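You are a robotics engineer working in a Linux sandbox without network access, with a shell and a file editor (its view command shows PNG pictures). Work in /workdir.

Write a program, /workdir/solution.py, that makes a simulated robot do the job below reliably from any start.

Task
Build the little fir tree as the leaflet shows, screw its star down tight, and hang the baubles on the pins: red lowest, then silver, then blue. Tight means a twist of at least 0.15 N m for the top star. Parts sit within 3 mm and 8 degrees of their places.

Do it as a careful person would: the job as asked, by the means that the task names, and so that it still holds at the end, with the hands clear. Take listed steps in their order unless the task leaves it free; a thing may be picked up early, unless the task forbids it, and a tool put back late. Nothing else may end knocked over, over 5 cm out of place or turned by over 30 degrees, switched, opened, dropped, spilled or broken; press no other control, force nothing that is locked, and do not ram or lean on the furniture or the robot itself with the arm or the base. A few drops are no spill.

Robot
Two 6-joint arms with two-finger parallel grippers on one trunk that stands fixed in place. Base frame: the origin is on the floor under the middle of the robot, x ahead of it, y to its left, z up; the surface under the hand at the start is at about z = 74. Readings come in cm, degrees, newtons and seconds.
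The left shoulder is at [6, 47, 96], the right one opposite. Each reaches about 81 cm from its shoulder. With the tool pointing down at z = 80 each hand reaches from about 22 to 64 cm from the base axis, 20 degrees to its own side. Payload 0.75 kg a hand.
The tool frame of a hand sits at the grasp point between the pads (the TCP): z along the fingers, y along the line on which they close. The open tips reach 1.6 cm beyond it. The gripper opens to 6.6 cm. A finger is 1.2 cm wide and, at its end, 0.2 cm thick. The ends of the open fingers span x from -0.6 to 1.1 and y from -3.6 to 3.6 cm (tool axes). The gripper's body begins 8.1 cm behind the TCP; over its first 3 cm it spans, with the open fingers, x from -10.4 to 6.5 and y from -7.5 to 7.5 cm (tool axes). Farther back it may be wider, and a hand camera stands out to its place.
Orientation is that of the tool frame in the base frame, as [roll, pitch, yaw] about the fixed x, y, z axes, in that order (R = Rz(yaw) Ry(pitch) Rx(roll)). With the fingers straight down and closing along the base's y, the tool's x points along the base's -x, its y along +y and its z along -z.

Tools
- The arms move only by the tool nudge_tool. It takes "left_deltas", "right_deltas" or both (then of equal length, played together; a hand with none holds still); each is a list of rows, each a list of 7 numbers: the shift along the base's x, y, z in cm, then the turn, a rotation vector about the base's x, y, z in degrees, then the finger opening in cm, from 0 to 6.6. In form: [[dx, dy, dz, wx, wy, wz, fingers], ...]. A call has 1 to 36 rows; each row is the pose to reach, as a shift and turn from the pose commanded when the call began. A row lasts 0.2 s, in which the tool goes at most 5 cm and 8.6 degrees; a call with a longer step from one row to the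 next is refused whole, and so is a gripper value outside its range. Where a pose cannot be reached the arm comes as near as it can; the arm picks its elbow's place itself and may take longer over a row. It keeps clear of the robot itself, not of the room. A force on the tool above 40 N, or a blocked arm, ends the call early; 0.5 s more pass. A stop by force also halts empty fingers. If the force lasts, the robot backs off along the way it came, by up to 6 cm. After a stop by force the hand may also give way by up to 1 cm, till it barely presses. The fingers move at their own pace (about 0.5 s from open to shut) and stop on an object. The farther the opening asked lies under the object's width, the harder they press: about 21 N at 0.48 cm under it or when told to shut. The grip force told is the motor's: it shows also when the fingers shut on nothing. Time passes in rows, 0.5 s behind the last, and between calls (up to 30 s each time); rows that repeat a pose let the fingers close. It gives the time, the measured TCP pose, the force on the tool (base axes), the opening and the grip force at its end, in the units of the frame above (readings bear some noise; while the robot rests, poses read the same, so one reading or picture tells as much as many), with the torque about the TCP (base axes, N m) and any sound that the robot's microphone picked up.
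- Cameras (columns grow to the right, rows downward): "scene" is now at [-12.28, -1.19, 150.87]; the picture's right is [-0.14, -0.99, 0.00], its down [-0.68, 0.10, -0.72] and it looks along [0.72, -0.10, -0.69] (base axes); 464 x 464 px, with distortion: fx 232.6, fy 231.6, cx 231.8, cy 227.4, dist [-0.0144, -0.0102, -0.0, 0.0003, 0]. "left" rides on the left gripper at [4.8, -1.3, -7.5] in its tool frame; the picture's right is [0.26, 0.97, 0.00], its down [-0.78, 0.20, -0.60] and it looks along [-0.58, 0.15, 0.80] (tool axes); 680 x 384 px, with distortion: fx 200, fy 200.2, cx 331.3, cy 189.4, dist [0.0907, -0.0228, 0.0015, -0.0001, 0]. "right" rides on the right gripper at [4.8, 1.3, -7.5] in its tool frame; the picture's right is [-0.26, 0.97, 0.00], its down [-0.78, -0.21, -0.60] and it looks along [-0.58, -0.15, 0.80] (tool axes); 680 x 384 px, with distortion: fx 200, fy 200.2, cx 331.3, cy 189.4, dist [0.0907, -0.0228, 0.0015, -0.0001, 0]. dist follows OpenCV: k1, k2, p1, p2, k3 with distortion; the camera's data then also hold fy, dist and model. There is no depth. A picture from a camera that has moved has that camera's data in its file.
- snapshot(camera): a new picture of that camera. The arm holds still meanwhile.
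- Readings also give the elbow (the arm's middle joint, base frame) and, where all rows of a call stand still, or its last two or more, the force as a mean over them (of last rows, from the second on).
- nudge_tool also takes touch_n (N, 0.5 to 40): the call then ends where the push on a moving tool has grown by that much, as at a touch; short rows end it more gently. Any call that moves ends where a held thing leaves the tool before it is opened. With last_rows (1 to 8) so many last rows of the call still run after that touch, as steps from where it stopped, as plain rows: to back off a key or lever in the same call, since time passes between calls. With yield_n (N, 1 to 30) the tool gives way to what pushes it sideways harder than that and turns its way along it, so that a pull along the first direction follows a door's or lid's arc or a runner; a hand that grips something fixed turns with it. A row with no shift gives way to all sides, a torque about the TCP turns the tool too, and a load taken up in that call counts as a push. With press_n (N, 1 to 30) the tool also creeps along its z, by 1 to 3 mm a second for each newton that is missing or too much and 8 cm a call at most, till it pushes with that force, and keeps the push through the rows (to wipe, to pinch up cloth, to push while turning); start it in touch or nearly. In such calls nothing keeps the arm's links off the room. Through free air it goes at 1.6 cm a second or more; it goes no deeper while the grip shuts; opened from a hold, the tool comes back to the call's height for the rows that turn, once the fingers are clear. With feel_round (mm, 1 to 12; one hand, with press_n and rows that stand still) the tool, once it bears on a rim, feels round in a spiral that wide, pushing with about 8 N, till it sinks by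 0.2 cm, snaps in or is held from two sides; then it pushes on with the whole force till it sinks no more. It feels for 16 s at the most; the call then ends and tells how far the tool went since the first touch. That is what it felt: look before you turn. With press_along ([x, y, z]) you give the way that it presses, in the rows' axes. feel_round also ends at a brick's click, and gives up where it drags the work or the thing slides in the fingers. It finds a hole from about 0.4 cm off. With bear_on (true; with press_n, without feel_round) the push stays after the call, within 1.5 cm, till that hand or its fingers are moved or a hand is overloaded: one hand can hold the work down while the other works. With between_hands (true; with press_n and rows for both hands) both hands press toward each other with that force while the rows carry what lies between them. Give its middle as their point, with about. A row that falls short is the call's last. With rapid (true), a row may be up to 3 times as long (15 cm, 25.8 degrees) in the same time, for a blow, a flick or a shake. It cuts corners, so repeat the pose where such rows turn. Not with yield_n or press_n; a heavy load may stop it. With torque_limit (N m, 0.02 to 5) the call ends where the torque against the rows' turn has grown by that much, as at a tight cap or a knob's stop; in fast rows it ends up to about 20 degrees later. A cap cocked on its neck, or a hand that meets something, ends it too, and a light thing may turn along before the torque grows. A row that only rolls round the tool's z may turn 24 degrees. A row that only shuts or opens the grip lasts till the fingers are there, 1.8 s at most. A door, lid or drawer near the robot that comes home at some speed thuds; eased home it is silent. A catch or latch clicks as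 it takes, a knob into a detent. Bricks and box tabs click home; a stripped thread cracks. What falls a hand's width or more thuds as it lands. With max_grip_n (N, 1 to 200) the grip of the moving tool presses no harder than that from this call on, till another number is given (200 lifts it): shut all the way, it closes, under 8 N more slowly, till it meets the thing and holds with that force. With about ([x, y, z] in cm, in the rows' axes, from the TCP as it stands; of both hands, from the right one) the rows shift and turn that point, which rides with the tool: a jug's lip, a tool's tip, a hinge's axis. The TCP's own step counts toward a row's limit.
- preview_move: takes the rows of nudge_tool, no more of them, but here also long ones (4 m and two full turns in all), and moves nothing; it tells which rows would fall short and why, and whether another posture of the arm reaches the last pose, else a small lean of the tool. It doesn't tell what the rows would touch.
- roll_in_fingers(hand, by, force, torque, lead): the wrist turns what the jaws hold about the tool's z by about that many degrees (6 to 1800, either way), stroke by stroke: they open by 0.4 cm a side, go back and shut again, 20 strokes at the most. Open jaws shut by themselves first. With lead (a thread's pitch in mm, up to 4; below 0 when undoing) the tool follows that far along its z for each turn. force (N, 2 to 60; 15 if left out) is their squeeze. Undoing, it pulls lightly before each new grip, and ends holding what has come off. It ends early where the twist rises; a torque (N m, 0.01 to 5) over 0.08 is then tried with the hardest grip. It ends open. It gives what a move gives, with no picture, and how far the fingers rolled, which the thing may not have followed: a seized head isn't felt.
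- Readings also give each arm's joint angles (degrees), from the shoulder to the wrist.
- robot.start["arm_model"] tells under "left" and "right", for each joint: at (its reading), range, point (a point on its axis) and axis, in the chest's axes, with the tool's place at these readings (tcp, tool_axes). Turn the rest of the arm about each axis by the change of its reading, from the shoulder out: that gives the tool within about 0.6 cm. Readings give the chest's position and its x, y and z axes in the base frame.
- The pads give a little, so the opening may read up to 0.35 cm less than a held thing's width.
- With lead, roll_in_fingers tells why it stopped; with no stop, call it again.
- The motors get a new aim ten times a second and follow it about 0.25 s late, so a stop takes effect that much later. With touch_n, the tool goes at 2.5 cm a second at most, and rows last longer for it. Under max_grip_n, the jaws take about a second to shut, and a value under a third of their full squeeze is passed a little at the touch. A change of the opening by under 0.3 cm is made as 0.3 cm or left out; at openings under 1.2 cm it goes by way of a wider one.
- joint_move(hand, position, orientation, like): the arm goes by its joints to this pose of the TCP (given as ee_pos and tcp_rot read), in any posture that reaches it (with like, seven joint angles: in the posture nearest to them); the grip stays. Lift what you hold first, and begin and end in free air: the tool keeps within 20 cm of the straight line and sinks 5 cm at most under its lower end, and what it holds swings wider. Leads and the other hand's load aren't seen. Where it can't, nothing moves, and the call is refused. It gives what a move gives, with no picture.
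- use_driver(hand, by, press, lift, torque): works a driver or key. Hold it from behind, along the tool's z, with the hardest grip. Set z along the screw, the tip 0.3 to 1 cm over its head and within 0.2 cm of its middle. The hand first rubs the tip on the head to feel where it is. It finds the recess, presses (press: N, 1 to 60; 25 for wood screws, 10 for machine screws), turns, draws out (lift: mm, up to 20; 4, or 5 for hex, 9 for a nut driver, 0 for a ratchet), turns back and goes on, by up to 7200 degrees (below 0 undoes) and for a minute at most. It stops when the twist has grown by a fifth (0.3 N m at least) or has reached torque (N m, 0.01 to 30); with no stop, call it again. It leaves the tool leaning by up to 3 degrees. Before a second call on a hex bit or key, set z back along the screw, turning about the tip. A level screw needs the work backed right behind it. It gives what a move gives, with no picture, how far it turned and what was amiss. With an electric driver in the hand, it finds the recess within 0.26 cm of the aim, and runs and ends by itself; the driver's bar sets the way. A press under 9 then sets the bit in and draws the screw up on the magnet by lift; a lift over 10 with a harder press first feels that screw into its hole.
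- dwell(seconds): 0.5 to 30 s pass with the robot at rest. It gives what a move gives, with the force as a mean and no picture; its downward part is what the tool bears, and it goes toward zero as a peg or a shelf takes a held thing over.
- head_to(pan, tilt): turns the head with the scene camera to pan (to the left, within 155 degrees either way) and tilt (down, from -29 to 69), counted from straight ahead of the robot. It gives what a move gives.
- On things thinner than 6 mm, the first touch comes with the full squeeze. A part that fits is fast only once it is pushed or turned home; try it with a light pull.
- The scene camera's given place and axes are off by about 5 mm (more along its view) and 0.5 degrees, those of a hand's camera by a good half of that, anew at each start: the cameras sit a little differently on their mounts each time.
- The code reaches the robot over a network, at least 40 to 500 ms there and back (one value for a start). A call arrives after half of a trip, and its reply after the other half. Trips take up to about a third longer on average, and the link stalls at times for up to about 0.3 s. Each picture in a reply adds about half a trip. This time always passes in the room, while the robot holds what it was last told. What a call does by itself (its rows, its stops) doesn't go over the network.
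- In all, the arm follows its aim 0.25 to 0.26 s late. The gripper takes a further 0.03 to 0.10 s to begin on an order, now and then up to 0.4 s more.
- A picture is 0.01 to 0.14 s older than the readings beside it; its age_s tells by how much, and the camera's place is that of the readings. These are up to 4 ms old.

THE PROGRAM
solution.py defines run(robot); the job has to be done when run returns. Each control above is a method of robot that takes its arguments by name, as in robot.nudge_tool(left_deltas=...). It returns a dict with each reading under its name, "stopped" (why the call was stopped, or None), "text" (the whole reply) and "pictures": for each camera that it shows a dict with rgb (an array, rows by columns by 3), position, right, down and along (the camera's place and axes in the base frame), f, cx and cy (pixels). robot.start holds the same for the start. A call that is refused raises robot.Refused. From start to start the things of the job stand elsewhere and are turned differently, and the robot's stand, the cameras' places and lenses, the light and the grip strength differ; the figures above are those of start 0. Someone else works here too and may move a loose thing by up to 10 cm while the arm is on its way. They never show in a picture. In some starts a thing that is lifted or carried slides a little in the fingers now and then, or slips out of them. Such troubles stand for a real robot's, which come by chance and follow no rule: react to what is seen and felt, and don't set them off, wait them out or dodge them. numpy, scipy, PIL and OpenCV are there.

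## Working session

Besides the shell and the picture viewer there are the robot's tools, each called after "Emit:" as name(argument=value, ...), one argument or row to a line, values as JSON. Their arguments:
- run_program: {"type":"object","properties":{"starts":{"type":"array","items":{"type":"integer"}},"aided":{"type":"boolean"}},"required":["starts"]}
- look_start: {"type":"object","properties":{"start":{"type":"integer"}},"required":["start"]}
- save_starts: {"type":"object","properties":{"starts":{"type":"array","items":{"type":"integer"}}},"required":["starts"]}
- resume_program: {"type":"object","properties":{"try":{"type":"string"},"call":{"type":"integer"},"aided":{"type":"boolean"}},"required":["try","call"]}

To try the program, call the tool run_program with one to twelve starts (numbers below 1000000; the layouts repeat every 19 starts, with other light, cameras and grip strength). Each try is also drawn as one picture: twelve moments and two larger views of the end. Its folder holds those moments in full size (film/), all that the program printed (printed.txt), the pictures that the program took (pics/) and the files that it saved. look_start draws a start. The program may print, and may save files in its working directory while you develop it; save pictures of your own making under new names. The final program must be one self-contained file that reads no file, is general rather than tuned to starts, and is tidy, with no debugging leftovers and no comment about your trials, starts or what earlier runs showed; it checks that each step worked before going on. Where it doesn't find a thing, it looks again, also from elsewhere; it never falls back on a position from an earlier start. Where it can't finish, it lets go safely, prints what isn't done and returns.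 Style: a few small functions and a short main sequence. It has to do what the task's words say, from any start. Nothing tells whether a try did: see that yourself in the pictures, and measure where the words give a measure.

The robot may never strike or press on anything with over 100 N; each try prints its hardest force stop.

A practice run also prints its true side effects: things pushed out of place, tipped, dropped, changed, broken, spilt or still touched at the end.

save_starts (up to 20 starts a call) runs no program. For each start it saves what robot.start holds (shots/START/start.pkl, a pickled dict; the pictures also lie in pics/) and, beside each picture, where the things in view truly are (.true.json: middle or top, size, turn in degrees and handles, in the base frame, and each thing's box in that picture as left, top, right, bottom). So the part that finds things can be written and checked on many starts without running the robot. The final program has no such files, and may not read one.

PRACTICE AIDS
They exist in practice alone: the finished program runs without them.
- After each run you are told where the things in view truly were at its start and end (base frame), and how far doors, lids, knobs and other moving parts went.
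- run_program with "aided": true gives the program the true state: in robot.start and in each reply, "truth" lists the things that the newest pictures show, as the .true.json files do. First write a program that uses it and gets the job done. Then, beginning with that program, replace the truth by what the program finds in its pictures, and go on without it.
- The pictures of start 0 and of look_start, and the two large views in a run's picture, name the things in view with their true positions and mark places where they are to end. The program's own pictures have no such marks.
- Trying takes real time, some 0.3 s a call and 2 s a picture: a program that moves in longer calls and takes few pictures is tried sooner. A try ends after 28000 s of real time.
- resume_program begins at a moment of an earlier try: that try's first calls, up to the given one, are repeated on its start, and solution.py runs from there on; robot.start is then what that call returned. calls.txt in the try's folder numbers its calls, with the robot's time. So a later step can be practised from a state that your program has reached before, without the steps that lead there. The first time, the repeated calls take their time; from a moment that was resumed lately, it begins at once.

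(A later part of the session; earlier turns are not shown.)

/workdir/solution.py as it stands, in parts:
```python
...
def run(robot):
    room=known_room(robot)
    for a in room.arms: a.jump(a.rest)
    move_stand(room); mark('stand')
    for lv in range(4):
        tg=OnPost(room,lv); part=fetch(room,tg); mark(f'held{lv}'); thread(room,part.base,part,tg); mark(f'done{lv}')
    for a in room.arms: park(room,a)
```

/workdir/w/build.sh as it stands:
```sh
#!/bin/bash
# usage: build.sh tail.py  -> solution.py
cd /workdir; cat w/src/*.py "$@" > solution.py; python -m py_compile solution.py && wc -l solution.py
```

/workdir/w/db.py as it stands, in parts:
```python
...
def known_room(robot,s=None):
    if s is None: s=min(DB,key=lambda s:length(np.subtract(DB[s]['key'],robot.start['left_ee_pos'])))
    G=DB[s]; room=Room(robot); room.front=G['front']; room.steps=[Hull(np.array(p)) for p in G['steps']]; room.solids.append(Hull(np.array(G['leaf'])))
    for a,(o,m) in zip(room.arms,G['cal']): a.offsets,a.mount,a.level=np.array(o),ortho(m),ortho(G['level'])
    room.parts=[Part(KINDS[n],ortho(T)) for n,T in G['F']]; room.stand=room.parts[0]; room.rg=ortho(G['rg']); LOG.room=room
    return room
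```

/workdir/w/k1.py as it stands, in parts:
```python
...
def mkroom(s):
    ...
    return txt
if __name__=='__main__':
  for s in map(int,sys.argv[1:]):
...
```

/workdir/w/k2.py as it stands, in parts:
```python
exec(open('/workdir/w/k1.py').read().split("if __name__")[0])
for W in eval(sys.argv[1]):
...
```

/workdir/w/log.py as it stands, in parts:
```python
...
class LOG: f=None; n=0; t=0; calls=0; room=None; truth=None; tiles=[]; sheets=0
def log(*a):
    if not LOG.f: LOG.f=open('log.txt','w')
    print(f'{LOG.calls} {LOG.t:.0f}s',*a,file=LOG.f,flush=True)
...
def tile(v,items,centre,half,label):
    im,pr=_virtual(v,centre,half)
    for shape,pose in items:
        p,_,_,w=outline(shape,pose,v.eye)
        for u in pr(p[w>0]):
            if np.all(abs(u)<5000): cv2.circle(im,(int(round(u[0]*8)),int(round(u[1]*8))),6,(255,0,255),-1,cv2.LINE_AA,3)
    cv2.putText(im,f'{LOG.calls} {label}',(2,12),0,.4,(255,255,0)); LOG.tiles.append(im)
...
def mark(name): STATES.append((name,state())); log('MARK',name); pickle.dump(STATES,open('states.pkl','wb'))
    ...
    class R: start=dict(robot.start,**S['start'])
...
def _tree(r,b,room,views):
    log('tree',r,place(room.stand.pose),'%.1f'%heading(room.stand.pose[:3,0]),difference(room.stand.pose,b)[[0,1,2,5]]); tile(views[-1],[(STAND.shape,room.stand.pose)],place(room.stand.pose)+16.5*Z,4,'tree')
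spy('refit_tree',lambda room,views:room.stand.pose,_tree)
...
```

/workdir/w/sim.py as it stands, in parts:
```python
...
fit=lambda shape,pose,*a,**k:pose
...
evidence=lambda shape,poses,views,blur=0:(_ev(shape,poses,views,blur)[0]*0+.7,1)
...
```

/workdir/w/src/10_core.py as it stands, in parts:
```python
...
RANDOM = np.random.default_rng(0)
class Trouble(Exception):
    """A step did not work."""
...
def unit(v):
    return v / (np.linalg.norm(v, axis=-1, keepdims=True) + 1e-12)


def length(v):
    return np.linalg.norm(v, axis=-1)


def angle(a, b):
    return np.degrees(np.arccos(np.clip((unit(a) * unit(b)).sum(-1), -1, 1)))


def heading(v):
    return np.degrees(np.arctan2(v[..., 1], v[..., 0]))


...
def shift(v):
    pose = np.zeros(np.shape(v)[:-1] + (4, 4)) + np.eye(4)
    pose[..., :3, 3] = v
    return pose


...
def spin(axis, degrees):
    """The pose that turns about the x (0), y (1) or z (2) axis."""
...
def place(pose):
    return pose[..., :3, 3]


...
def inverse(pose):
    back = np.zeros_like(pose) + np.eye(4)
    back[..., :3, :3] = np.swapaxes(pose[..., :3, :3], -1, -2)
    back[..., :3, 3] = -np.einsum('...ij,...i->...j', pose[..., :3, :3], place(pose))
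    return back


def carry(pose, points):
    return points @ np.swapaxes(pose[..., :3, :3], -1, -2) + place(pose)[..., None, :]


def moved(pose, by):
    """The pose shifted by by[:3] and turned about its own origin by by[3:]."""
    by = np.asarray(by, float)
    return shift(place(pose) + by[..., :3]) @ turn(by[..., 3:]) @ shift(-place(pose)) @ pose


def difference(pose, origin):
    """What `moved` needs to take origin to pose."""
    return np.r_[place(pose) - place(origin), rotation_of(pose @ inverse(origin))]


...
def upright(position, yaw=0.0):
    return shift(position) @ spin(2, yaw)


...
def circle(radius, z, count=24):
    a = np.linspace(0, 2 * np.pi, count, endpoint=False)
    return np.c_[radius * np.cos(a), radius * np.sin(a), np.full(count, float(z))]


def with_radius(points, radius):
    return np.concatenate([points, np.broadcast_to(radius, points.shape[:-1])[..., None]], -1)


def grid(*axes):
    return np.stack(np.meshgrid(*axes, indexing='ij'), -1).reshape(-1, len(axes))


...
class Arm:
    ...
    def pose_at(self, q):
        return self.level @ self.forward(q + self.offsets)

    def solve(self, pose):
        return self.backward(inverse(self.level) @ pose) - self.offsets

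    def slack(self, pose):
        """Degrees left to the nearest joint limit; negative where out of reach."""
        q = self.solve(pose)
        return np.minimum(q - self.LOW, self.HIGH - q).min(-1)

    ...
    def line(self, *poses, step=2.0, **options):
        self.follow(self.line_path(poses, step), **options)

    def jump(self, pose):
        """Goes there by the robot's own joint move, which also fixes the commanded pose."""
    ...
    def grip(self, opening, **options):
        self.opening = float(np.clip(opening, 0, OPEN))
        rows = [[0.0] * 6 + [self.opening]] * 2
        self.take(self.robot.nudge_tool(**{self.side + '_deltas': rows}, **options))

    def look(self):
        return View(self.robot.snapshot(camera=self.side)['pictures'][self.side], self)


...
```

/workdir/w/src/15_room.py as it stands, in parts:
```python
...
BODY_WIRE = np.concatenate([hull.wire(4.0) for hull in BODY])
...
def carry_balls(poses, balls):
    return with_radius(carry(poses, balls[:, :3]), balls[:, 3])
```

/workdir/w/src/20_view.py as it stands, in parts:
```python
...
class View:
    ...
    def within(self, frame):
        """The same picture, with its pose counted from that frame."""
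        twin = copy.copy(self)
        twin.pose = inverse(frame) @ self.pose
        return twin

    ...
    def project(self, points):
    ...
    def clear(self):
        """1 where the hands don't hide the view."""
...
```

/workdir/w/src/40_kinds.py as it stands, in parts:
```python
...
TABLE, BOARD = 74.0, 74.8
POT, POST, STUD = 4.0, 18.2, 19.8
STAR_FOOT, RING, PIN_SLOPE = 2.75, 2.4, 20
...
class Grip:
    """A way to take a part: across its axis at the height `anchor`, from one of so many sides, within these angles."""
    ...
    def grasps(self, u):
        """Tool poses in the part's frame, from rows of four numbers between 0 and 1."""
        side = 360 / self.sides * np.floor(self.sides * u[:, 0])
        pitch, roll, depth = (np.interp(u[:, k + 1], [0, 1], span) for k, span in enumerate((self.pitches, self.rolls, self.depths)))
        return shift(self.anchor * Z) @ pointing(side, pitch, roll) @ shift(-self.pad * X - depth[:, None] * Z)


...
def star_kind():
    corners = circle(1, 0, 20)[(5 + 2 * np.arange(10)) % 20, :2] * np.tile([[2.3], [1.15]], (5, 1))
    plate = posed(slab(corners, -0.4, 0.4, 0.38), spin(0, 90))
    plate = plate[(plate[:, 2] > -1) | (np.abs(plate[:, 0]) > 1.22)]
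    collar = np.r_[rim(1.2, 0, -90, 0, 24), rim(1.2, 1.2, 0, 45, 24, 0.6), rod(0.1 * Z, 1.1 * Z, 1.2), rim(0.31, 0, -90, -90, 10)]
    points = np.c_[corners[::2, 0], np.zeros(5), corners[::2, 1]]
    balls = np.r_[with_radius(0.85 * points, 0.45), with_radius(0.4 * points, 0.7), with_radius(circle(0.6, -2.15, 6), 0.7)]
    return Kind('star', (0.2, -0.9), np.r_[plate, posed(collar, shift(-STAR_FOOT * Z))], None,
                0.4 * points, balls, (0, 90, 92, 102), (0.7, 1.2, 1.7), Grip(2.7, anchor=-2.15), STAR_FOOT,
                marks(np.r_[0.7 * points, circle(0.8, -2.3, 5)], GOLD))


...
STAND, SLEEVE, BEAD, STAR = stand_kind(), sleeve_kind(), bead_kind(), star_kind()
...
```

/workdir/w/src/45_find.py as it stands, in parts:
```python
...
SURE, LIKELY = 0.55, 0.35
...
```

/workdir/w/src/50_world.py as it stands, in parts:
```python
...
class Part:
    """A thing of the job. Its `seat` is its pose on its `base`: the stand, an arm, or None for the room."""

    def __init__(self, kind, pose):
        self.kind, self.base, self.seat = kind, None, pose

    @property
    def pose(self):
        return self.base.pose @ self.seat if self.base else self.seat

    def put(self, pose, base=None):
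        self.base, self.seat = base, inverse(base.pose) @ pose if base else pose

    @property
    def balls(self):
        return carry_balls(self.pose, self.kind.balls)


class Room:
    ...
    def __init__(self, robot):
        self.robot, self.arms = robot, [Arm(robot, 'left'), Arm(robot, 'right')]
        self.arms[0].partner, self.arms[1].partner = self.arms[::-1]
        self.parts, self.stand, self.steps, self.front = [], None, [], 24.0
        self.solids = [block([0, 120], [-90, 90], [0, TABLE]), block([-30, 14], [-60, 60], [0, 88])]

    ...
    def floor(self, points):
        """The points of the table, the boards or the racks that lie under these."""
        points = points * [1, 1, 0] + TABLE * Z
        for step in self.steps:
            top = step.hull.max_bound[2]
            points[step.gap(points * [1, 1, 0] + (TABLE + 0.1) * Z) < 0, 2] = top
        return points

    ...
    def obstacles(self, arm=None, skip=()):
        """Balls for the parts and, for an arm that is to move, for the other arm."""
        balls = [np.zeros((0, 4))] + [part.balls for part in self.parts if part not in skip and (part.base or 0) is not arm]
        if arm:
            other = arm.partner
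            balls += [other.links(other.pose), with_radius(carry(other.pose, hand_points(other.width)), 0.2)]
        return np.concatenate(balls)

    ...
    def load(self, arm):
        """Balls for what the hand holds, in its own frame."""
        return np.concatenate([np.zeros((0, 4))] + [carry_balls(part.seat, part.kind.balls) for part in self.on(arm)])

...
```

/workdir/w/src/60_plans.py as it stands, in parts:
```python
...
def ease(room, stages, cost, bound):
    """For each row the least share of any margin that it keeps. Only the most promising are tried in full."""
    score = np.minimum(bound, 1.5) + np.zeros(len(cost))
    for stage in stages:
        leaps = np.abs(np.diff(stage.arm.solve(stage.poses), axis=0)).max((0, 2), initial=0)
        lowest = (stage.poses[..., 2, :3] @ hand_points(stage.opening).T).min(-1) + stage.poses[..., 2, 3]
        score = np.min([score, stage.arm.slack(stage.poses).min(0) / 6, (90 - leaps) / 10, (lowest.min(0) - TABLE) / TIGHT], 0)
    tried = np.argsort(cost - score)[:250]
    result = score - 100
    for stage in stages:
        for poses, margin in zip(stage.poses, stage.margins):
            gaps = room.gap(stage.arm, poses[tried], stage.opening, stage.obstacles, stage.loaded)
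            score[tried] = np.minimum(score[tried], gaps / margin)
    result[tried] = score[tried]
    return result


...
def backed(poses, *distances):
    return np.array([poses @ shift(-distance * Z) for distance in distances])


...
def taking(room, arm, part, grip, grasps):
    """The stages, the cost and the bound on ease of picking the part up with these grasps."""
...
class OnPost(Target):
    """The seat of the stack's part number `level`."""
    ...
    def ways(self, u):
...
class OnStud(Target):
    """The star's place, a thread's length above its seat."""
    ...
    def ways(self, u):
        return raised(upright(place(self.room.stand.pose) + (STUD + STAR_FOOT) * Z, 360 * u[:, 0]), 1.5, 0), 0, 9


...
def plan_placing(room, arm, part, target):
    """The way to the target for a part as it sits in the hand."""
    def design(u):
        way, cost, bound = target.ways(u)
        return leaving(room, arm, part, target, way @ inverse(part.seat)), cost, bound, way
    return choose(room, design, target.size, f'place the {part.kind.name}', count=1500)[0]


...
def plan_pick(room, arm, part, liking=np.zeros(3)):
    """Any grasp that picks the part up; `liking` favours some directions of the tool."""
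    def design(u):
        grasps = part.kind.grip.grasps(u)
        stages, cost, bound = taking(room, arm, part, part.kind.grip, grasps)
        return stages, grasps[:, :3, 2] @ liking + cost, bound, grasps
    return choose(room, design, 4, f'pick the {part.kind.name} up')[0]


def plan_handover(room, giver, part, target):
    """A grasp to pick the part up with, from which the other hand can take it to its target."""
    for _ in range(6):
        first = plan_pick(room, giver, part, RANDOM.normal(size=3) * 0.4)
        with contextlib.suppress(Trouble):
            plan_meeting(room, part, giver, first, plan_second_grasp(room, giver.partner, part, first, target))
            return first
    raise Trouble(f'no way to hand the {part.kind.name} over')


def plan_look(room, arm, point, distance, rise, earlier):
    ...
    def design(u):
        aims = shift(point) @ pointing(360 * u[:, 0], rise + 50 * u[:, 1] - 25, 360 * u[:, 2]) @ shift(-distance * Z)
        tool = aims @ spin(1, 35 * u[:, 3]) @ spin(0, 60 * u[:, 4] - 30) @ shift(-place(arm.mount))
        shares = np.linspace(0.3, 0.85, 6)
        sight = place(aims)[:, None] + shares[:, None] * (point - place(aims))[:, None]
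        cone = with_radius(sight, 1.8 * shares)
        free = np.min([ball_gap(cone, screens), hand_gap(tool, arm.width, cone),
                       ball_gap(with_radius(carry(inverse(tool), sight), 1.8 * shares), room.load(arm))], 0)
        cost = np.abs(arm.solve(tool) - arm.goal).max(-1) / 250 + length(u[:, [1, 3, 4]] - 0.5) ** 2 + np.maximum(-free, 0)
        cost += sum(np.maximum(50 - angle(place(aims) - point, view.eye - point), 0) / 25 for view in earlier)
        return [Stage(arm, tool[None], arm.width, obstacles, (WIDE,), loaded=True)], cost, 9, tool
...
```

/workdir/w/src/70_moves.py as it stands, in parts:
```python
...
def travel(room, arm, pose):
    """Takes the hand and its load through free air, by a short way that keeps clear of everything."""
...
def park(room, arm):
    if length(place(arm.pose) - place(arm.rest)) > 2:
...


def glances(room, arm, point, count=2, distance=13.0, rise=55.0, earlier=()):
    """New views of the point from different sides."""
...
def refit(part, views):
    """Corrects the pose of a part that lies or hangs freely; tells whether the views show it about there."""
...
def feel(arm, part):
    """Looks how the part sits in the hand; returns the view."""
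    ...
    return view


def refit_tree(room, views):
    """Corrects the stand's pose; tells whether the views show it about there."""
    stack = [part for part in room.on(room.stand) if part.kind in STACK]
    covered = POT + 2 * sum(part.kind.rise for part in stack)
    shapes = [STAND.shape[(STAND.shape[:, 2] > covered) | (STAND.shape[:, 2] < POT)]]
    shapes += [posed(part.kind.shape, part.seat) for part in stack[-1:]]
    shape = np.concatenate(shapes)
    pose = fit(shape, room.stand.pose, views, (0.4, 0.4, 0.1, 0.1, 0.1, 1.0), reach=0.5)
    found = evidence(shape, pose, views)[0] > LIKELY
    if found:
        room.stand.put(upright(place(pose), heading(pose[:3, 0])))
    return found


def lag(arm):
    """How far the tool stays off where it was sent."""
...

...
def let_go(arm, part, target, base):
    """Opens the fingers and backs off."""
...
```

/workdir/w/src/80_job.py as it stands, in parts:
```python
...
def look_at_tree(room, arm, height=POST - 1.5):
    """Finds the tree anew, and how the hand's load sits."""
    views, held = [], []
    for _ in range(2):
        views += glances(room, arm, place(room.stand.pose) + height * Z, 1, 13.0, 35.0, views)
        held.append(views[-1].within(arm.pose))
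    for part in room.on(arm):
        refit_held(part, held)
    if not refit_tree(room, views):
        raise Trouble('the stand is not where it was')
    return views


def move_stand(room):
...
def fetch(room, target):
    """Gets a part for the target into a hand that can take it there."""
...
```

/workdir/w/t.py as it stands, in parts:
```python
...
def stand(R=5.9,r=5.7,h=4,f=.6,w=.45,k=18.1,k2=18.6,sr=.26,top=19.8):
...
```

```bash
cd /workdir; python - <<'E'
def sub(f,a,b,n=1):
    s=open(f).read(); assert s.count(a)>=1,(f,a); open(f,'w').write(s.replace(a,b) if n==0 else s.replace(a,b,n))
v='w/src/20_view.py'
sub(v,'''    @property
    def eye(self):''','''    def without(self, balls):
        """The same picture, with what lies behind these balls masked."""
        twin = copy.copy(self)
        twin.maps = {'clear': self.clear.copy()}
        for ball_, pixel in zip(balls, self.project(balls[:, :3])):
            radius = 1.3 * self.focal[0] * ball_[3] / length(ball_[:3] - self.eye)
            cv2.circle(twin.clear, pixel.astype(int).tolist(), int(min(radius, 150)), 0, -1)
        return twin

    @property
    def eye(self):''')
p='w/src/60_plans.py'
sub(p,"spin(1, 35 * u[:, 3]) @ spin(0, 60 * u[:, 4] - 30)","spin(1, 10 + 22 * u[:, 3]) @ spin(0, 70 * u[:, 4] - 35)")
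w='w/src/50_world.py'
sub(w,"""        self.solids = [block""","""        self.keep_out = np.zeros((0, 4))
        self.solids = [block""")
sub(w,"balls = [np.zeros((0, 4))] + [part.balls for part in self.parts if part not in skip","balls = [self.keep_out] + [part.balls for part in self.parts if part not in skip")
m='w/src/70_moves.py'
sub(m,"""    pose = fit(shape, room.stand.pose, views, (0.4, 0.4, 0.1, 0.1, 0.1, 1.0), reach=0.5)
    found = evidence(shape, pose, views)[0] > LIKELY
""","""    guesses = shift(grid(np.linspace(-1.5, 1.5, 13), np.linspace(-1.5, 1.5, 13), [0])) @ room.stand.pose
    guesses = room.stand.pose, guesses[evidence(shape, guesses, views, 2)[0].argmax()]
    poses = np.array([fit(shape, guess, views, (0.4, 0.4, 0.1, 0.1, 0.1, 1.0), reach=0.35) for guess in guesses])
    scores = evidence(shape, poses, views)[0] + [0.02, 0]
    pose, found = poses[scores.argmax()], scores.max() > 0.27
    LOG.score = scores
""")
j='w/src/80_job.py'
sub(j,"""        views += glances(room, arm, place(room.stand.pose) + height * Z, 1, 13.0, 35.0, views)
        held.append(views[-1].within(arm.pose))
""","""        view, = glances(room, arm, place(room.stand.pose) + height * Z, 1, 13.0, 35.0, views)
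        views.append(view.without(carry_balls(arm.pose, room.load(arm))))
        held.append(view.within(arm.pose))
""")
sub('w/log.py',"log('tree',r,","log('tree',r,LOG.score,")
open(j,'a').write('''

def present(room, arm, part, target):
    """Brings the held part to the start of its way to the target; returns that way."""
    way = plan_placing(room, arm, part, target)
    travel(room, arm, moved(way[0], np.r_[unit(place(way[0]) - place(way[1])), 0, 0, 0]) @ inverse(part.seat))
    feel(arm, part)
    arm.line(way[0] @ inverse(part.seat), step=0.4)
    return way


def sink(arm, part, pose):
    """Lowers the part along the post to this pose, wiggling it where it catches; tells whether it got there."""
    arm.line(pose @ inverse(part.seat), step=0.4)
    phase = np.linspace(0, 4 * np.pi, 17)
    swing = np.c_[np.cos(phase), np.sin(phase), np.zeros((17, 3)), 20 * np.sin(1.5 * phase)]
    for size in (0.1, 0.18, 0.26, 0.34):
        if lag(arm)[2] < 0.45:
            break
        log('  wiggle', size, place(pose)[2] - TABLE - part.kind.rise, lag(arm), arm.force)
        arm.line(*moved(pose, size * swing) @ inverse(part.seat), pose @ inverse(part.seat))
    return lag(arm)[2] < 0.45


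def thread(room, part, target):
    """Slides a part down the post and lets it go at its seat."""
    arm = part.base
    look_at_tree(room, arm)
    way = present(room, arm, part, target)
    last = place(way[-1])[2] - TABLE - part.kind.rise
    for height in STUD - 0.9, *np.linspace(max(POST - 0.9, last), last, 1 + int(np.ceil(max(POST - 0.9 - last, 0) / 2.5))):
        if not sink(arm, part, shift((height - last) * Z) @ way[-1]):
            arm.line(way[0] @ inverse(part.seat), step=0.6)
            raise Trouble(f'the {part.kind.name} does not go down the post')
    let_go(arm, part, target, room.stand)
    part.seat = target.seat
    views = glances(room, arm, place(part.pose), 2, rise=35.0)
    refit_tree(room, views)
    refit(part, views)
    log('seat', difference(part.seat, target.seat))
''')
E
cat > w/x1.py <<'E'
def star_test(room,part,target):
    arm=part.base; ob=arm.partner
    look_at_tree(room,arm,STUD-1)
    hover=target.ways(np.zeros((1,1)))[0][0,0]
    # start at the anticlockwise end of the wrist's range
    yaws=np.arange(0,360,5.); P=hover@spin(2,yaws)@inverse(part.seat); q5=arm.solve(P)[:,5]*-arm.sign
    hover=hover@spin(2,yaws[np.argmin(abs(q5+100))])
    travel(room,arm,shift(Z)@hover@inverse(part.seat)); v=feel(arm,part); arm.line(hover@inverse(part.seat),step=.4)
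    room.keep_out=np.concatenate([with_radius(carry(shift(-2*Z)@arm.pose@spin(2,a),BODY_WIRE),1.) for a in range(0,360,30)])
    V=glances(room,ob,place(room.stand.pose)+(STUD+.7)*Z,2,13.,10.); room.keep_out=np.zeros((0,4))
    sp=fit(STAR.shape,part.pose,V,(.4,.4,.4,5,5,5),reach=.35); log('star by observer',difference(sp,part.pose))
    p0=room.stand.pose; refit_tree(room,V); room.stand.put(shift(place(part.pose)-place(sp))@room.stand.pose); log('stand corr',difference(room.stand.pose,p0))
    hover=shift(place(room.stand.pose)-place(p0))@hover
    def pic(t):
        w=ob.look(); c=place(room.stand.pose)+(STUD+1)*Z; tile(w,[],c,3.5,t)
        p=fit(STAR.shape,part.pose,[w],(.3,.3,.4,3,3,5),reach=.35); return 'seen foot %.2f'%(p[2,3]-STAR_FOOT-TABLE),difference(p,part.pose)
    def foot(): return part.pose[2,3]-STAR_FOOT-TABLE
    def at(h,yaw): return moved(hover,[0,0,h-STUD-1.5,0,0,yaw])@inverse(part.seat)
    def show(t): log('  ',t,'foot %.2f'%foot(),'lag',lag(arm),'rot',difference(arm.pose,arm.pose_at(arm.goal))[3:],'f',arm.force,'tq',arm.torque,'w',arm.width)
    arm.line(at(STUD+.3,0),step=.3); show('above'); log(pic('above'))
    arm.line(at(STUD-.6,0),step=.2); show('on'); log(pic('on')); mark('star_on')
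    for k in range(16):
        for a in range(3):
            h=foot()-.55
            arm.line(*[at(h,-60*a-y) for y in (30,60)]); show(f'stroke{k}.{a}')
        log(pic(f'st{k}'))
        if abs(arm.torque[2])>.25: break
        h=foot(); arm.line(at(h,-180),step=.2); arm.grip(6.6); arm.line(*[at(h,y) for y in (-120,-60,0)]); arm.grip(0); show('regrip')
    arm.grip(6.6); arm.line(shift(3.5*Z)@arm.pose_at(arm.goal))
@guarded
def run(robot):
    room=known_room(robot)
    for a in room.arms: a.jump(a.rest)
    move_stand(room); mark('stand')
    for lv in range(10):
        tg=OnPost(room,lv); part=fetch(room,tg); mark(f'held{lv}'); thread(room,part,tg); mark(f'done{lv}')
    tg=OnStud(room,STAR); part=fetch(room,tg); mark('heldstar'); star_test(room,part,tg)
    for a in room.arms: park(room,a)
E
w/build.sh w/log.py w/db.py w/x1.py; export OMP_NUM_THREADS=1 OPENBLAS_NUM_THREADS=1; time python w/sim.py 1; grep -v "^[0-9]* [0-9]*s \(held\|refit\|tree\|  \|seat\|MARK\|(\)" /tmp/log.txt | cut -c1-100
```

```text
1614 solution.py
Traceback (most recent call last):
  File "solution.py", line 1561, in run
  File "solution.py", line 1613, in run
  File "solution.py", line 1446, in fetch
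  File "solution.py", line 1227, in plan_handover
  File "solution.py", line 1221, in plan_pick
  File "solution.py", line 1055, in choose
Trouble: no room to pick the star up

6 11s plan stand left cost 5.29 pitch 43
11 24s closed stand 0.8899999999999999 [-0.01  0.37 -1.03]
24 51s plan sleeve right cost 0.65 pitch 43
28 58s closed sleeve 3.0 [-0.01 -0.18 -0.77]
58 131s plan longest bough left cost 0.70 pitch 60
62 137s closed longest bough 3.0 [-0.27  0.31 -0.6 ]
89 196s plan bead right cost 0.73 pitch 60
93 204s closed bead 2.5 [ 0.07  0.07 -0.23]
119 258s plan long bough left cost 0.57 pitch 40
123 265s closed long bough 3.0 [-0.33 -0.15 -0.78]
149 318s plan bead right cost 0.91 pitch 70
154 332s closed bead 2.5 [ 0.08 -0.1  -0.46]
179 383s plan medium bough left cost 0.41 pitch 89
183 393s closed medium bough 3.0 [-0.28  0.13 -0.43]
208 446s plan bead right cost 0.73 pitch 70
212 453s closed bead 2.5 [-0.31 -0.25 -0.56]
236 499s plan short bough left cost 0.43 pitch 90
240 506s closed short bough 3.0 [-0.32  0.08 -0.69]
263 549s plan bead right cost 0.77 pitch 67
267 560s closed bead 2.5 [ 0.05  0.09 -0.39]
290 598s plan shortest bough left cost 0.45 pitch 90
294 609s closed shortest bough 3.0 [-0.27  0.12 -0.32]
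316 651s Traceback (most recent call last):
  File "solution.py", line 1561, in run
  File "solution.py", line 1613, in run
  File "solution.py", line 1446, in fetch
  File "solution.py", line 1227, in plan_handover
  File "solution.py", line 1221, in plan_pick
  File "solution.py", line 1055, in choose
Trouble: no room to pick the star up

real	0m28.340s
user	0m26.474s
sys	0m1.441s
```

```bash
cd /workdir; python - <<'E'
def sub(f,a,b,n=1):
    s=open(f).read(); assert s.count(a)>=1,(f,a); open(f,'w').write(s.replace(a,b) if n==0 else s.replace(a,b,n))
p='w/src/60_plans.py'
sub(p,"""    tried = np.argsort(cost - score)[:250]
""","""    tried = np.union1d(np.argsort(cost - score)[:150], np.flatnonzero(score > 0.6)[:200])
""")
sub(p,"""        first = plan_pick(room, giver, part, RANDOM.normal(size=3) * 0.4)
        with contextlib.suppress(Trouble):
""","""        with contextlib.suppress(Trouble):
            first = plan_pick(room, giver, part, RANDOM.normal(size=3) * 0.4)
""")
E
w/build.sh w/log.py w/db.py w/x1.py; export OMP_NUM_THREADS=1 OPENBLAS_NUM_THREADS=1; time python w/sim.py 1; grep -v "^[0-9]* [0-9]*s \(held\|refit\|tree\|  \|seat\|MARK\|(\)" /tmp/log.txt | cut -c1-100 | tail -8
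```

```text
1614 solution.py
Traceback (most recent call last):
  File "solution.py", line 1561, in run
  File "solution.py", line 1613, in run
  File "solution.py", line 1446, in fetch
  File "solution.py", line 1231, in plan_handover
Trouble: no way to hand the star over

296 630s closed shortest bough 3.0 [-0.27  0.13 -0.33]
318 672s Traceback (most recent call last):
  File "solution.py", line 1561, in run
  File "solution.py", line 1613, in run
  File "solution.py", line 1446, in fetch
  File "solution.py", line 1231, in plan_handover
Trouble: no way to hand the star over

real	0m31.435s
user	0m29.779s
sys	0m1.245s
```

```bash
cd /workdir; cat > w/k3.py <<'E'
exec(open('/workdir/w/k1.py').read().split("if __name__")[0])
for s in range(19):
    room=mkroom(s); L,R=room.arms; st=room.stand
    st.put(upright([36,4,74],-40))
    part=[p for p in room.parts if p.kind is STAR][0]
    u=RANDOM.random((6000,4)); g=STAR.grip.grasps(u); stages,cost,bound=taking(room,R,part,STAR.grip,g)
    T=part.pose@g; sl=R.slack(backed(T,0,6)).min(0); ok=(sl>3)&(T[:,2,2]<-.3)
    gap=room.gap(R,T[ok],STAR.grip.opening,room.obstacles(R)); own=bound[ok]
    good=(gap>.18)&(own>.45)
    print(s,place(part.pose),'tilt %.0f head %.0f'%(angle(part.pose[:3,2],Z),heading(part.pose[:3,2])),'face %.0f'%angle(part.pose[:3,1],Z),'floor',room.floor(np.array([place(part.pose),place(part.pose@shift(-2.2*Z))]))[:,2],ok.sum(),(gap>.18).sum(),good.sum(),'gapmax %.2f'%gap.max(), np.round(360*u[ok][good][:,1]%180).astype(int)[:8])
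E
python w/k3.py
```

```text
0 [ 29.48 -31.69  75.29] tilt 113 head 153 face 27 floor [74.  74.8] 1826 69 69 gapmax 0.43 [149   3  30 170 175  42  33   3]
1 [ 59.73 -31.04  75.19] tilt 90 head 128 face 179 floor [74. 74.] 489 1 1 gapmax 0.18 [16]
2 [ 53.8  -29.95  75.65] tilt 101 head -83 face 14 floor [74.8 74.8] 754 101 101 gapmax 0.44 [ 12  41 180 167 165 164   9  15]
3 [ 35.36 -29.    75.62] tilt 101 head -12 face 14 floor [74.8 74.8] 1371 8 8 gapmax 0.37 [179 167  18   8 175   5 178 174]
4 [ 61.66 -21.78  75.69] tilt 101 head 179 face 14 floor [74.8 74.8] 330 40 40 gapmax 0.44 [155  32 145  16 139 176 165  14]
5 [ 36.51 -44.41  75.73] tilt 101 head -105 face 14 floor [74.8 74.8] 1365 116 116 gapmax 0.44 [ 16 178  15 164  27 134 175 142]
6 [ 55.53 -39.75  75.58] tilt 102 head 8 face 165 floor [74.8 74.8] 909 22 22 gapmax 0.44 [168   7 173 158   3 153 151 175]
7 [ 39.74 -44.46  75.71] tilt 101 head 28 face 166 floor [74.8 74.8] 1358 290 290 gapmax 0.50 [111 117  24 167 132 169  51 116]
8 [ 48.95 -19.98  75.25] tilt 90 head -26 face 4 floor [74. 74.] 831 8 8 gapmax 0.28 [160  13   2 170 167  11 177   3]
9 [ 43.31 -37.49  75.22] tilt 91 head 64 face 179 floor [74.8 74. ] 1165 18 18 gapmax 0.36 [151  21  12 163   3 159  27 169]
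10 [ 37.03 -24.11  76.03] tilt 90 head -126 face 1 floor [74.8 74.8] 989 0 0 gapmax 0.04 []
11 [ 59.47 -42.31  75.52] tilt 105 head -69 face 33 floor [74.8 74.8] 796 125 125 gapmax 0.58 [180  18 137  12  22 143 163 144]
12 [ 52.69 -25.47  75.7 ] tilt 101 head 153 face 13 floor [74.8 74.8] 714 93 93 gapmax 0.44 [ 24 146  21 159 165   9  24  21]
13 [ 46.65 -23.79  75.61] tilt 101 head -119 face 14 floor [74.8 74.8] 789 59 59 gapmax 0.46 [  0 164 179  30 166 148 165 178]
14 [ 34.94 -35.97  75.1 ] tilt 108 head -34 face 22 floor [74. 74.] 1628 97 97 gapmax 0.44 [154 175  48   5  41   7  48 144]
15 [ 57.93 -38.74  75.62] tilt 101 head 159 face 14 floor [74.8 74. ] 649 126 126 gapmax 0.46 [  6 143  15 173  15   7  16  11]
16 [ 50.71 -38.44  75.57] tilt 101 head -152 face 11 floor [74.8 74.8] 823 40 40 gapmax 0.41 [ 14  16   3  11  15 178  15  12]
17 [ 54.13 -14.85  75.7 ] tilt 101 head 2 face 13 floor [74.8 74.8] 734 41 41 gapmax 0.44 [173 164 161 164 168 156  19 172]
18 [ 49.14 -33.13  75.64] tilt 101 head 76 face 13 floor [74.8 74.8] 1117 0 0 gapmax 0.18 []
```

```bash
cd /workdir; python - <<'E'
def sub(f,a,b,n=1):
    s=open(f).read(); assert s.count(a)>=1,(f,a); open(f,'w').write(s.replace(a,b) if n==0 else s.replace(a,b,n))
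sub('w/src/40_kinds.py',"Grip(2.7, anchor=-2.15)","Grip(2.6, anchor=-2.2, depths=(0.5, 1.55))")
sub('w/src/60_plans.py',"f'pick the {part.kind.name} up')","f'pick the {part.kind.name} up', count=12000)")
E
w/build.sh w/log.py w/db.py w/x1.py; export OMP_NUM_THREADS=1 OPENBLAS_NUM_THREADS=1; time python w/sim.py 1; grep -v "^[0-9]* [0-9]*s \(held\|refit\|tree\|  \|seat\|MARK\|(\)" /tmp/log.txt | cut -c1-100 | tail -8
```

```text
1614 solution.py
265 571s plan bead right cost 0.77 pitch 67
269 580s closed bead 2.5 [ 0.05  0.09 -0.39]
292 619s plan shortest bough left cost 0.45 pitch 90
296 630s closed shortest bough 3.0 [-0.27  0.13 -0.33]
323 686s closed star 2.6000000000000005 [-0.24 -0.05 -0.97]
333 707s closed star 0.8 [-0.15 -0.03 -1.02]
349 740s star by observer [0. 0. 0. 0. 0. 0.]
349 740s stand corr [0. 0. 0. 0. 0. 0.]
real	0m43.518s
user	0m39.691s
sys	0m2.767s
```

Emit:
run_program(
  starts=[1,0,6,12,3,7],
)

```text
start 1: the program ran to its end; ended at 476 s after 219 calls; force stops 0; side effects: ft bead3 is still touched; ft bead3 does not stay where it was left; picture: runs/017_start1/film.png
truly, at the start (base frame, cm): tree stand middle [43.0, 5.2, 83.9], turned -147.0 degrees; trunk sleeve middle [60.7, -26.6, 75.7], turned -78.0 degrees; longest bough middle [43.1, 34.6, 76.2], turned -92.0 degrees; spacer bead middle [52.1, -30.5, 75.7], turned -116.0 degrees; long bough middle [54.1, 34.2, 76.2], turned -92.0 degrees; spacer bead middle [31.4, -22.2, 75.7], turned -89.0 degrees; medium bough middle [37.6, 34.8, 76.2], turned -92.0 degrees; spacer bead middle [50.1, -38.6, 75.7], turned -147.0 degrees; short bough middle [48.6, 34.4, 76.1], turned -92.0 degrees; spacer bead middle [43.2, -39.3, 75.7], turned 41.0 degrees; shortest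 bough middle [32.1, 35.0, 76.1], turned -92.0 degrees; red ring bauble middle [52.5, -12.9, 75.0], turned 136.0 degrees; red ring bauble middle [30.1, -31.1, 77.1], turned -16.0 degrees; silver ring bauble middle [36.7, -18.1, 77.1], turned 93.0 degrees; silver ring bauble middle [36.0, -42.7, 77.1], turned 73.0 degrees; blue ring bauble middle [36.3, -36.9, 76.5], turned 152.0 degrees
truly, at the end (base frame, cm): tree stand middle [36.3, 7.7, 83.9], turned -128.0 degrees; trunk sleeve middle [36.3, 7.7, 79.3], turned -1.0 degrees; longest bough middle [36.3, 7.7, 81.2], turned -40.0 degrees; spacer bead middle [36.3, 7.7, 85.3], turned -143.0 degrees; long bough middle [36.3, 7.7, 84.0], turned -129.0 degrees; medium bough middle [36.3, 7.7, 86.8], turned 141.0 degrees; spacer bead middle [50.1, -38.6, 75.7], turned -147.0 degrees; short bough middle [48.6, 34.4, 76.1], turned -92.0 degrees; spacer bead middle [31.8, 2.5, 89.2], turned 54.0 degrees; shortest bough middle [32.1, 35.0, 76.1], turned -92.0 degrees; red ring bauble middle [52.5, -12.9, 75.0], turned 136.0 degrees; red ring bauble middle [30.1, -31.1, 77.1], turned -16.0 degrees; silver ring bauble middle [36.7, -18.1, 77.1], turned 93.0 degrees; silver ring bauble middle [36.0, -42.7, 77.1], turned 73.0 degrees; blue ring bauble middle [36.3, -36.9, 76.5], turned 151.0 degrees; top star middle [59.7, -31.2, 75.2], turned -142.0 degrees
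m,tg); mark(f'held{lv}'); thread(room,part,tg); mark(f'done{lv}')
                                                                ~~~~~~^^^^^^^^^^^^^^
  File "solution.py", line 1477, in thread
    look_at_tree(room, arm)
    ~~~~~~~~~~~~^^^^^^^^^^^
  File "solution.py", line 1395, in look_at_tree
    raise Trouble('the stand is not where it was')
<run_path>.Trouble: the stand is not where it was

start 0: the program ran to its end; ended at 281 s after 121 calls; force stops 0; side effects: none; picture: runs/017_start0/film.png
truly, at the start (base frame, cm): tree stand middle [47.2, -7.3, 83.9], turned 31.0 degrees; trunk sleeve middle [62.6, -40.8, 75.5], turned 83.0 degrees; longest bough middle [44.3, 21.5, 76.2], turned -83.0 degrees; spacer bead middle [49.8, -23.8, 75.7], turned 79.0 degrees; long bough middle [57.0, 25.8, 76.0], turned 99.0 degrees; spacer bead middle [58.4, -28.5, 75.7], turned 58.0 degrees; medium bough middle [38.8, 20.9, 76.2], turned -83.0 degrees; spacer bead middle [47.6, -34.5, 75.7], turned -121.0 degrees; short bough middle [49.7, 22.2, 76.1], turned -83.0 degrees; spacer bead middle [53.0, -30.8, 75.7], turned -49.0 degrees; shortest bough middle [33.3, 20.3, 76.1], turned -83.0 degrees; red ring bauble middle [58.2, -48.4, 77.1], turned 153.0 degrees; red ring bauble middle [47.5, -29.3, 75.7], turned -11.0 degrees; silver ring bauble middle [29.8, -40.2, 77.1], turned -146.0 degrees; silver ring bauble middle [38.2, -23.4, 77.1], turned 7.0 degrees; blue ring bauble middle [36.5, -38.3, 76.3], turned 104.0 degrees
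truly, at the end (base frame, cm): tree stand middle [30.7, 0.4, 83.9], turned 50.0 degrees; trunk sleeve middle [30.7, 0.4, 79.3], turned 18.0 degrees; longest bough middle [30.7, 0.4, 81.2], turned -39.0 degrees; spacer bead middle [30.7, 0.5, 82.5], turned 99.0 degrees; long bough middle [57.0, 25.8, 76.0], turned 99.0 degrees; spacer bead middle [58.4, -28.5, 75.7], turned 58.0 degrees; medium bough middle [38.8, 20.9, 76.2], turned -83.0 degrees; spacer bead middle [47.6, -34.5, 75.7], turned -121.0 degrees; short bough middle [49.7, 22.2, 76.1], turned -83.0 degrees; spacer bead middle [53.0, -30.8, 75.7], turned -49.0 degrees; shortest bough middle [33.3, 20.3, 76.1], turned -83.0 degrees; red ring bauble middle [58.2, -48.4, 77.1], turned 153.0 degrees; red ring bauble middle [47.5, -29.3, 75.7], turned -11.0 degrees; silver ring bauble middle [29.8, -40.2, 77.1], turned -146.0 degrees; silver ring bauble middle [38.2, -23.4, 77.1], turned 7.0 degrees; blue ring bauble middle [36.5, -38.3, 76.3], turned 104.0 degrees
.9)
    ~~~~~~~~^^^^^^^^^^^^^^^^^^^^^^^^^^^^^^^^^^^^^^^^^^^^^^
  File "solution.py", line 264, in line
    self.follow(self.line_path(poses, step), **options)
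    ~~~~~~~~~~~^^^^^^^^^^^^^^^^^^^^^^^^^^^^^^^^^^^^^^^^
  File "solution.py", line 237, in follow
    raise Trouble(f"the {self.side} arm stopped: {reply['stopped'] or 'out of reach'}")
<run_path>.Trouble: the left arm stopped: out of reach

start 6: the program ran to its end; ended at 189 s after 80 calls; force stops 0; side effects: ft bough0 is still touched; picture: runs/017_start6/film.png
truly, at the start (base frame, cm): tree stand middle [49.3, 3.6, 83.9], turned 36.0 degrees; trunk sleeve middle [48.5, -42.4, 76.1], turned -132.0 degrees; longest bough middle [44.0, 34.3, 76.2], turned -89.0 degrees; spacer bead middle [39.6, -48.2, 74.9], turned 121.0 degrees; long bough middle [59.8, 39.7, 75.1], turned -88.0 degrees; spacer bead middle [37.1, -19.1, 75.7], turned -26.0 degrees; medium bough middle [38.5, 34.2, 76.2], turned -89.0 degrees; spacer bead middle [27.5, -15.3, 74.9], turned -130.0 degrees; short bough middle [49.5, 34.3, 76.1], turned -89.0 degrees; spacer bead middle [58.7, -24.9, 75.7], turned 162.0 degrees; shortest bough middle [33.0, 34.1, 76.1], turned -89.0 degrees; red ring bauble middle [36.2, -30.2, 76.1], turned -95.0 degrees; red ring bauble middle [44.2, -29.5, 77.1], turned -90.0 degrees; silver ring bauble middle [26.3, -23.6, 74.9], turned 6.0 degrees; silver ring bauble middle [48.9, -35.6, 77.1], turned -47.0 degrees; blue ring bauble middle [30.4, -30.6, 77.1], turned -135.0 degrees
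truly, at the end (base frame, cm): tree stand middle [33.3, 2.9, 83.9], turned 51.0 degrees; trunk sleeve middle [33.3, 2.9, 79.3], turned -75.0 degrees; longest bough middle [32.6, 2.7, 95.6], turned 141.0 degrees; spacer bead middle [39.6, -48.2, 74.9], turned 121.0 degrees; long bough middle [59.8, 39.7, 75.1], turned -88.0 degrees; spacer bead middle [37.1, -19.1, 75.7], turned -26.0 degrees; medium bough middle [38.5, 34.2, 76.2], turned -89.0 degrees; spacer bead middle [27.5, -15.3, 74.9], turned -130.0 degrees; spacer bead middle [58.7, -24.9, 75.7], turned 162.0 degrees; shortest bough middle [33.0, 34.1, 76.1], turned -89.0 degrees; red ring bauble middle [36.2, -30.2, 76.1], turned -95.0 degrees; red ring bauble middle [44.2, -29.5, 77.1], turned -90.0 degrees; silver ring bauble middle [26.3, -23.6, 74.9], turned 6.0 degrees; silver ring bauble middle [48.9, -35.6, 77.1], turned -47.0 degrees; blue ring bauble middle [30.4, -30.6, 77.1], turned -135.0 degrees; blue ring bauble middle [25.1, -38.8, 74.9], turned -31.0 degrees
e "solution.py", line 1612, in run
    tg=OnPost(room,lv); part=fetch(room,tg); mark(f'held{lv}'); thread(room,part,tg); mark(f'done{lv}')
                                                                ~~~~~~^^^^^^^^^^^^^^
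  File "solution.py", line 1483, in thread
    raise Trouble(f'the {part.kind.name} does not go down the post')
<run_path>.Trouble: the longest bough does not go down the post

start 12: the program ran to its end; ended at 47 s after 23 calls; force stops 0; side effects: none; picture: runs/017_start12/film.png
truly, at the start (base frame, cm): tree stand middle [45.4, 10.0, 83.9], turned 163.0 degrees; trunk sleeve middle [43.9, -32.6, 76.1], turned -97.0 degrees; longest bough middle [43.2, 34.2, 76.2], turned -83.0 degrees; spacer bead middle [41.9, -38.6, 75.7], turned 82.0 degrees; long bough middle [54.2, 35.5, 76.2], turned -83.0 degrees; spacer bead middle [57.6, -36.6, 75.7], turned -159.0 degrees; medium bough middle [37.8, 33.6, 76.2], turned -83.0 degrees; spacer bead middle [45.9, -20.8, 75.7], turned 115.0 degrees; short bough middle [48.7, 34.9, 76.1], turned -83.0 degrees; spacer bead middle [54.2, -19.4, 75.7], turned -27.0 degrees; shortest bough middle [32.3, 33.0, 76.1], turned -83.0 degrees; red ring bauble middle [26.5, -25.6, 75.0], turned 51.0 degrees; red ring bauble middle [30.0, -15.5, 77.1], turned -45.0 degrees; silver ring bauble middle [51.6, -36.0, 77.1], turned -44.0 degrees; silver ring bauble middle [58.9, -17.9, 77.1], turned 129.0 degrees; blue ring bauble middle [58.6, -28.5, 77.1], turned 102.0 degrees
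truly, at the end (base frame, cm): tree stand middle [35.4, 5.0, 83.9], turned 137.0 degrees; trunk sleeve middle [48.8, -29.6, 76.1], turned -108.0 degrees; longest bough middle [43.2, 34.2, 76.2], turned -83.0 degrees; spacer bead middle [41.9, -38.6, 75.7], turned 82.0 degrees; long bough middle [54.2, 35.5, 76.2], turned -83.0 degrees; spacer bead middle [57.6, -36.6, 75.7], turned -159.0 degrees; medium bough middle [37.8, 33.6, 76.2], turned -83.0 degrees; spacer bead middle [45.9, -20.8, 75.7], turned 115.0 degrees; short bough middle [48.7, 34.9, 76.1], turned -83.0 degrees; spacer bead middle [54.2, -19.4, 75.7], turned -27.0 degrees; shortest bough middle [32.3, 33.0, 76.1], turned -83.0 degrees; red ring bauble middle [26.5, -25.6, 75.0], turned 51.0 degrees; red ring bauble middle [30.0, -15.5, 77.1], turned -45.0 degrees; silver ring bauble middle [51.6, -36.0, 77.1], turned -44.0 degrees; silver ring bauble middle [58.9, -17.9, 77.1], turned 129.0 degrees; blue ring bauble middle [58.6, -28.5, 77.1], turned 102.0 degrees
ine 1612, in run
    tg=OnPost(room,lv); part=fetch(room,tg); mark(f'held{lv}'); thread(room,part,tg); mark(f'done{lv}')
                             ~~~~~^^^^^^^^^
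  File "solution.py", line 1437, in fetch
    views = locate(room, arm, part)
  File "solution.py", line 1378, in locate
    raise Trouble(f'the {part.kind.name} is not where it was')
<run_path>.Trouble: the sleeve is not where it was

start 3: the program ran to its end; ended at 494 s after 219 calls; force stops 0; side effects: ft bead0 is still touched; picture: runs/017_start3/film.png
truly, at the start (base frame, cm): tree stand middle [43.0, 9.9, 83.9], turned 0.0 degrees; trunk sleeve middle [40.1, -5.1, 75.5], turned -5.0 degrees; longest bough middle [42.7, 35.2, 76.2], turned -99.0 degrees; spacer bead middle [47.4, -28.6, 75.7], turned -70.0 degrees; long bough middle [53.5, 33.4, 76.2], turned -99.0 degrees; spacer bead middle [44.9, -13.6, 75.7], turned 85.0 degrees; medium bough middle [38.8, 43.2, 76.0], turned 86.0 degrees; spacer bead middle [29.8, -27.3, 75.7], turned 150.0 degrees; short bough middle [48.1, 34.3, 76.1], turned -99.0 degrees; spacer bead middle [31.6, -34.9, 75.3], turned 7.0 degrees; shortest bough middle [31.8, 36.9, 76.1], turned -99.0 degrees; red ring bauble middle [29.8, -18.4, 77.1], turned 149.0 degrees; red ring bauble middle [51.6, -33.8, 77.1], turned 177.0 degrees; silver ring bauble middle [37.9, -34.0, 77.1], turned -49.0 degrees; silver ring bauble middle [46.3, -33.1, 77.1], turned -8.0 degrees; blue ring bauble middle [59.5, -21.2, 77.1], turned -180.0 degrees
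truly, at the end (base frame, cm): tree stand middle [36.3, 5.7, 83.9], turned -40.0 degrees; trunk sleeve middle [36.3, 5.7, 79.3], turned 142.0 degrees; longest bough middle [36.3, 5.7, 81.2], turned 140.0 degrees; spacer bead middle [30.9, 6.5, 92.0], turned -66.0 degrees; long bough middle [36.3, 5.7, 84.0], turned 50.0 degrees; medium bough middle [36.3, 5.7, 86.8], turned -40.0 degrees; spacer bead middle [36.3, 5.7, 85.3], turned 43.0 degrees; short bough middle [48.1, 34.3, 76.1], turned -99.0 degrees; spacer bead middle [31.6, -34.9, 75.3], turned 7.0 degrees; shortest bough middle [31.8, 36.9, 76.1], turned -99.0 degrees; red ring bauble middle [29.8, -18.4, 77.1], turned 149.0 degrees; silver ring bauble middle [37.9, -34.0, 77.1], turned -49.0 degrees; silver ring bauble middle [46.3, -33.1, 77.1], turned -8.0 degrees; blue ring bauble middle [59.5, -21.2, 77.1], turned -180.0 degrees; blue ring bauble middle [54.7, -18.5, 77.1], turned 29.0 degrees; top star middle [35.6, -28.8, 75.7], turned 77.0 degrees
m,tg); mark(f'held{lv}'); thread(room,part,tg); mark(f'done{lv}')
                                                                ~~~~~~^^^^^^^^^^^^^^
  File "solution.py", line 1477, in thread
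    look_at_tree(room, arm)
    ~~~~~~~~~~~~^^^^^^^^^^^
  File "solution.py", line 1395, in look_at_tree
    raise Trouble('the stand is not where it was')
<run_path>.Trouble: the stand is not where it was

start 7: the program ran to its end; ended at 239 s after 112 calls; force stops 0; side effects: ft bead0 is still touched; picture: runs/017_start7/film.png
truly, at the start (base frame, cm): tree stand middle [50.0, -1.7, 83.9], turned -129.0 degrees; trunk sleeve middle [47.0, -18.0, 75.7], turned -107.0 degrees; longest bough middle [43.4, 33.9, 76.2], turned -92.0 degrees; spacer bead middle [28.5, -21.8, 75.7], turned 136.0 degrees; long bough middle [58.1, 41.6, 75.4], turned 91.0 degrees; spacer bead middle [53.2, -17.0, 75.3], turned -2.0 degrees; medium bough middle [37.9, 34.1, 76.2], turned -92.0 degrees; spacer bead middle [40.4, -21.1, 75.7], turned -56.0 degrees; short bough middle [48.9, 33.8, 76.1], turned -92.0 degrees; spacer bead middle [61.7, -28.4, 74.9], turned -145.0 degrees; shortest bough middle [32.4, 34.3, 76.1], turned -92.0 degrees; red ring bauble middle [37.1, -23.0, 76.2], turned -87.0 degrees; red ring bauble middle [48.4, -43.5, 77.1], turned -47.0 degrees; silver ring bauble middle [31.3, -41.9, 77.1], turned -11.0 degrees; silver ring bauble middle [62.8, -34.4, 74.9], turned -12.0 degrees; blue ring bauble middle [37.2, -27.9, 76.4], turned -91.0 degrees
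truly, at the end (base frame, cm): tree stand middle [31.5, 2.1, 83.9], turned -129.0 degrees; trunk sleeve middle [31.5, 2.1, 79.3], turned -85.0 degrees; longest bough middle [31.5, 2.1, 81.2], turned 141.0 degrees; spacer bead middle [31.5, 2.2, 95.8], turned -74.0 degrees; long bough middle [58.1, 41.6, 75.4], turned 91.0 degrees; spacer bead middle [53.2, -17.0, 75.3], turned -2.0 degrees; medium bough middle [37.9, 34.1, 76.2], turned -92.0 degrees; spacer bead middle [40.4, -21.1, 75.7], turned -56.0 degrees; short bough middle [48.9, 33.8, 76.1], turned -92.0 degrees; spacer bead middle [61.7, -28.4, 74.9], turned -145.0 degrees; shortest bough middle [32.4, 34.3, 76.1], turned -92.0 degrees; red ring bauble middle [37.1, -23.0, 76.2], turned -87.0 degrees; red ring bauble middle [48.4, -43.5, 77.1], turned -47.0 degrees; silver ring bauble middle [31.3, -41.9, 77.1], turned -11.0 degrees; silver ring bauble middle [62.8, -34.4, 74.9], turned -12.0 degrees; blue ring bauble middle [37.2, -27.9, 76.4], turned -91.0 degrees
^^^
  File "solution.py", line 1612, in run
    tg=OnPost(room,lv); part=fetch(room,tg); mark(f'held{lv}'); thread(room,part,tg); mark(f'done{lv}')
                                                                ~~~~~~^^^^^^^^^^^^^^
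  File "solution.py", line 1483, in thread
    raise Trouble(f'the {part.kind.name} does not go down the post')
<run_path>.Trouble: the bead does not go down the post
```

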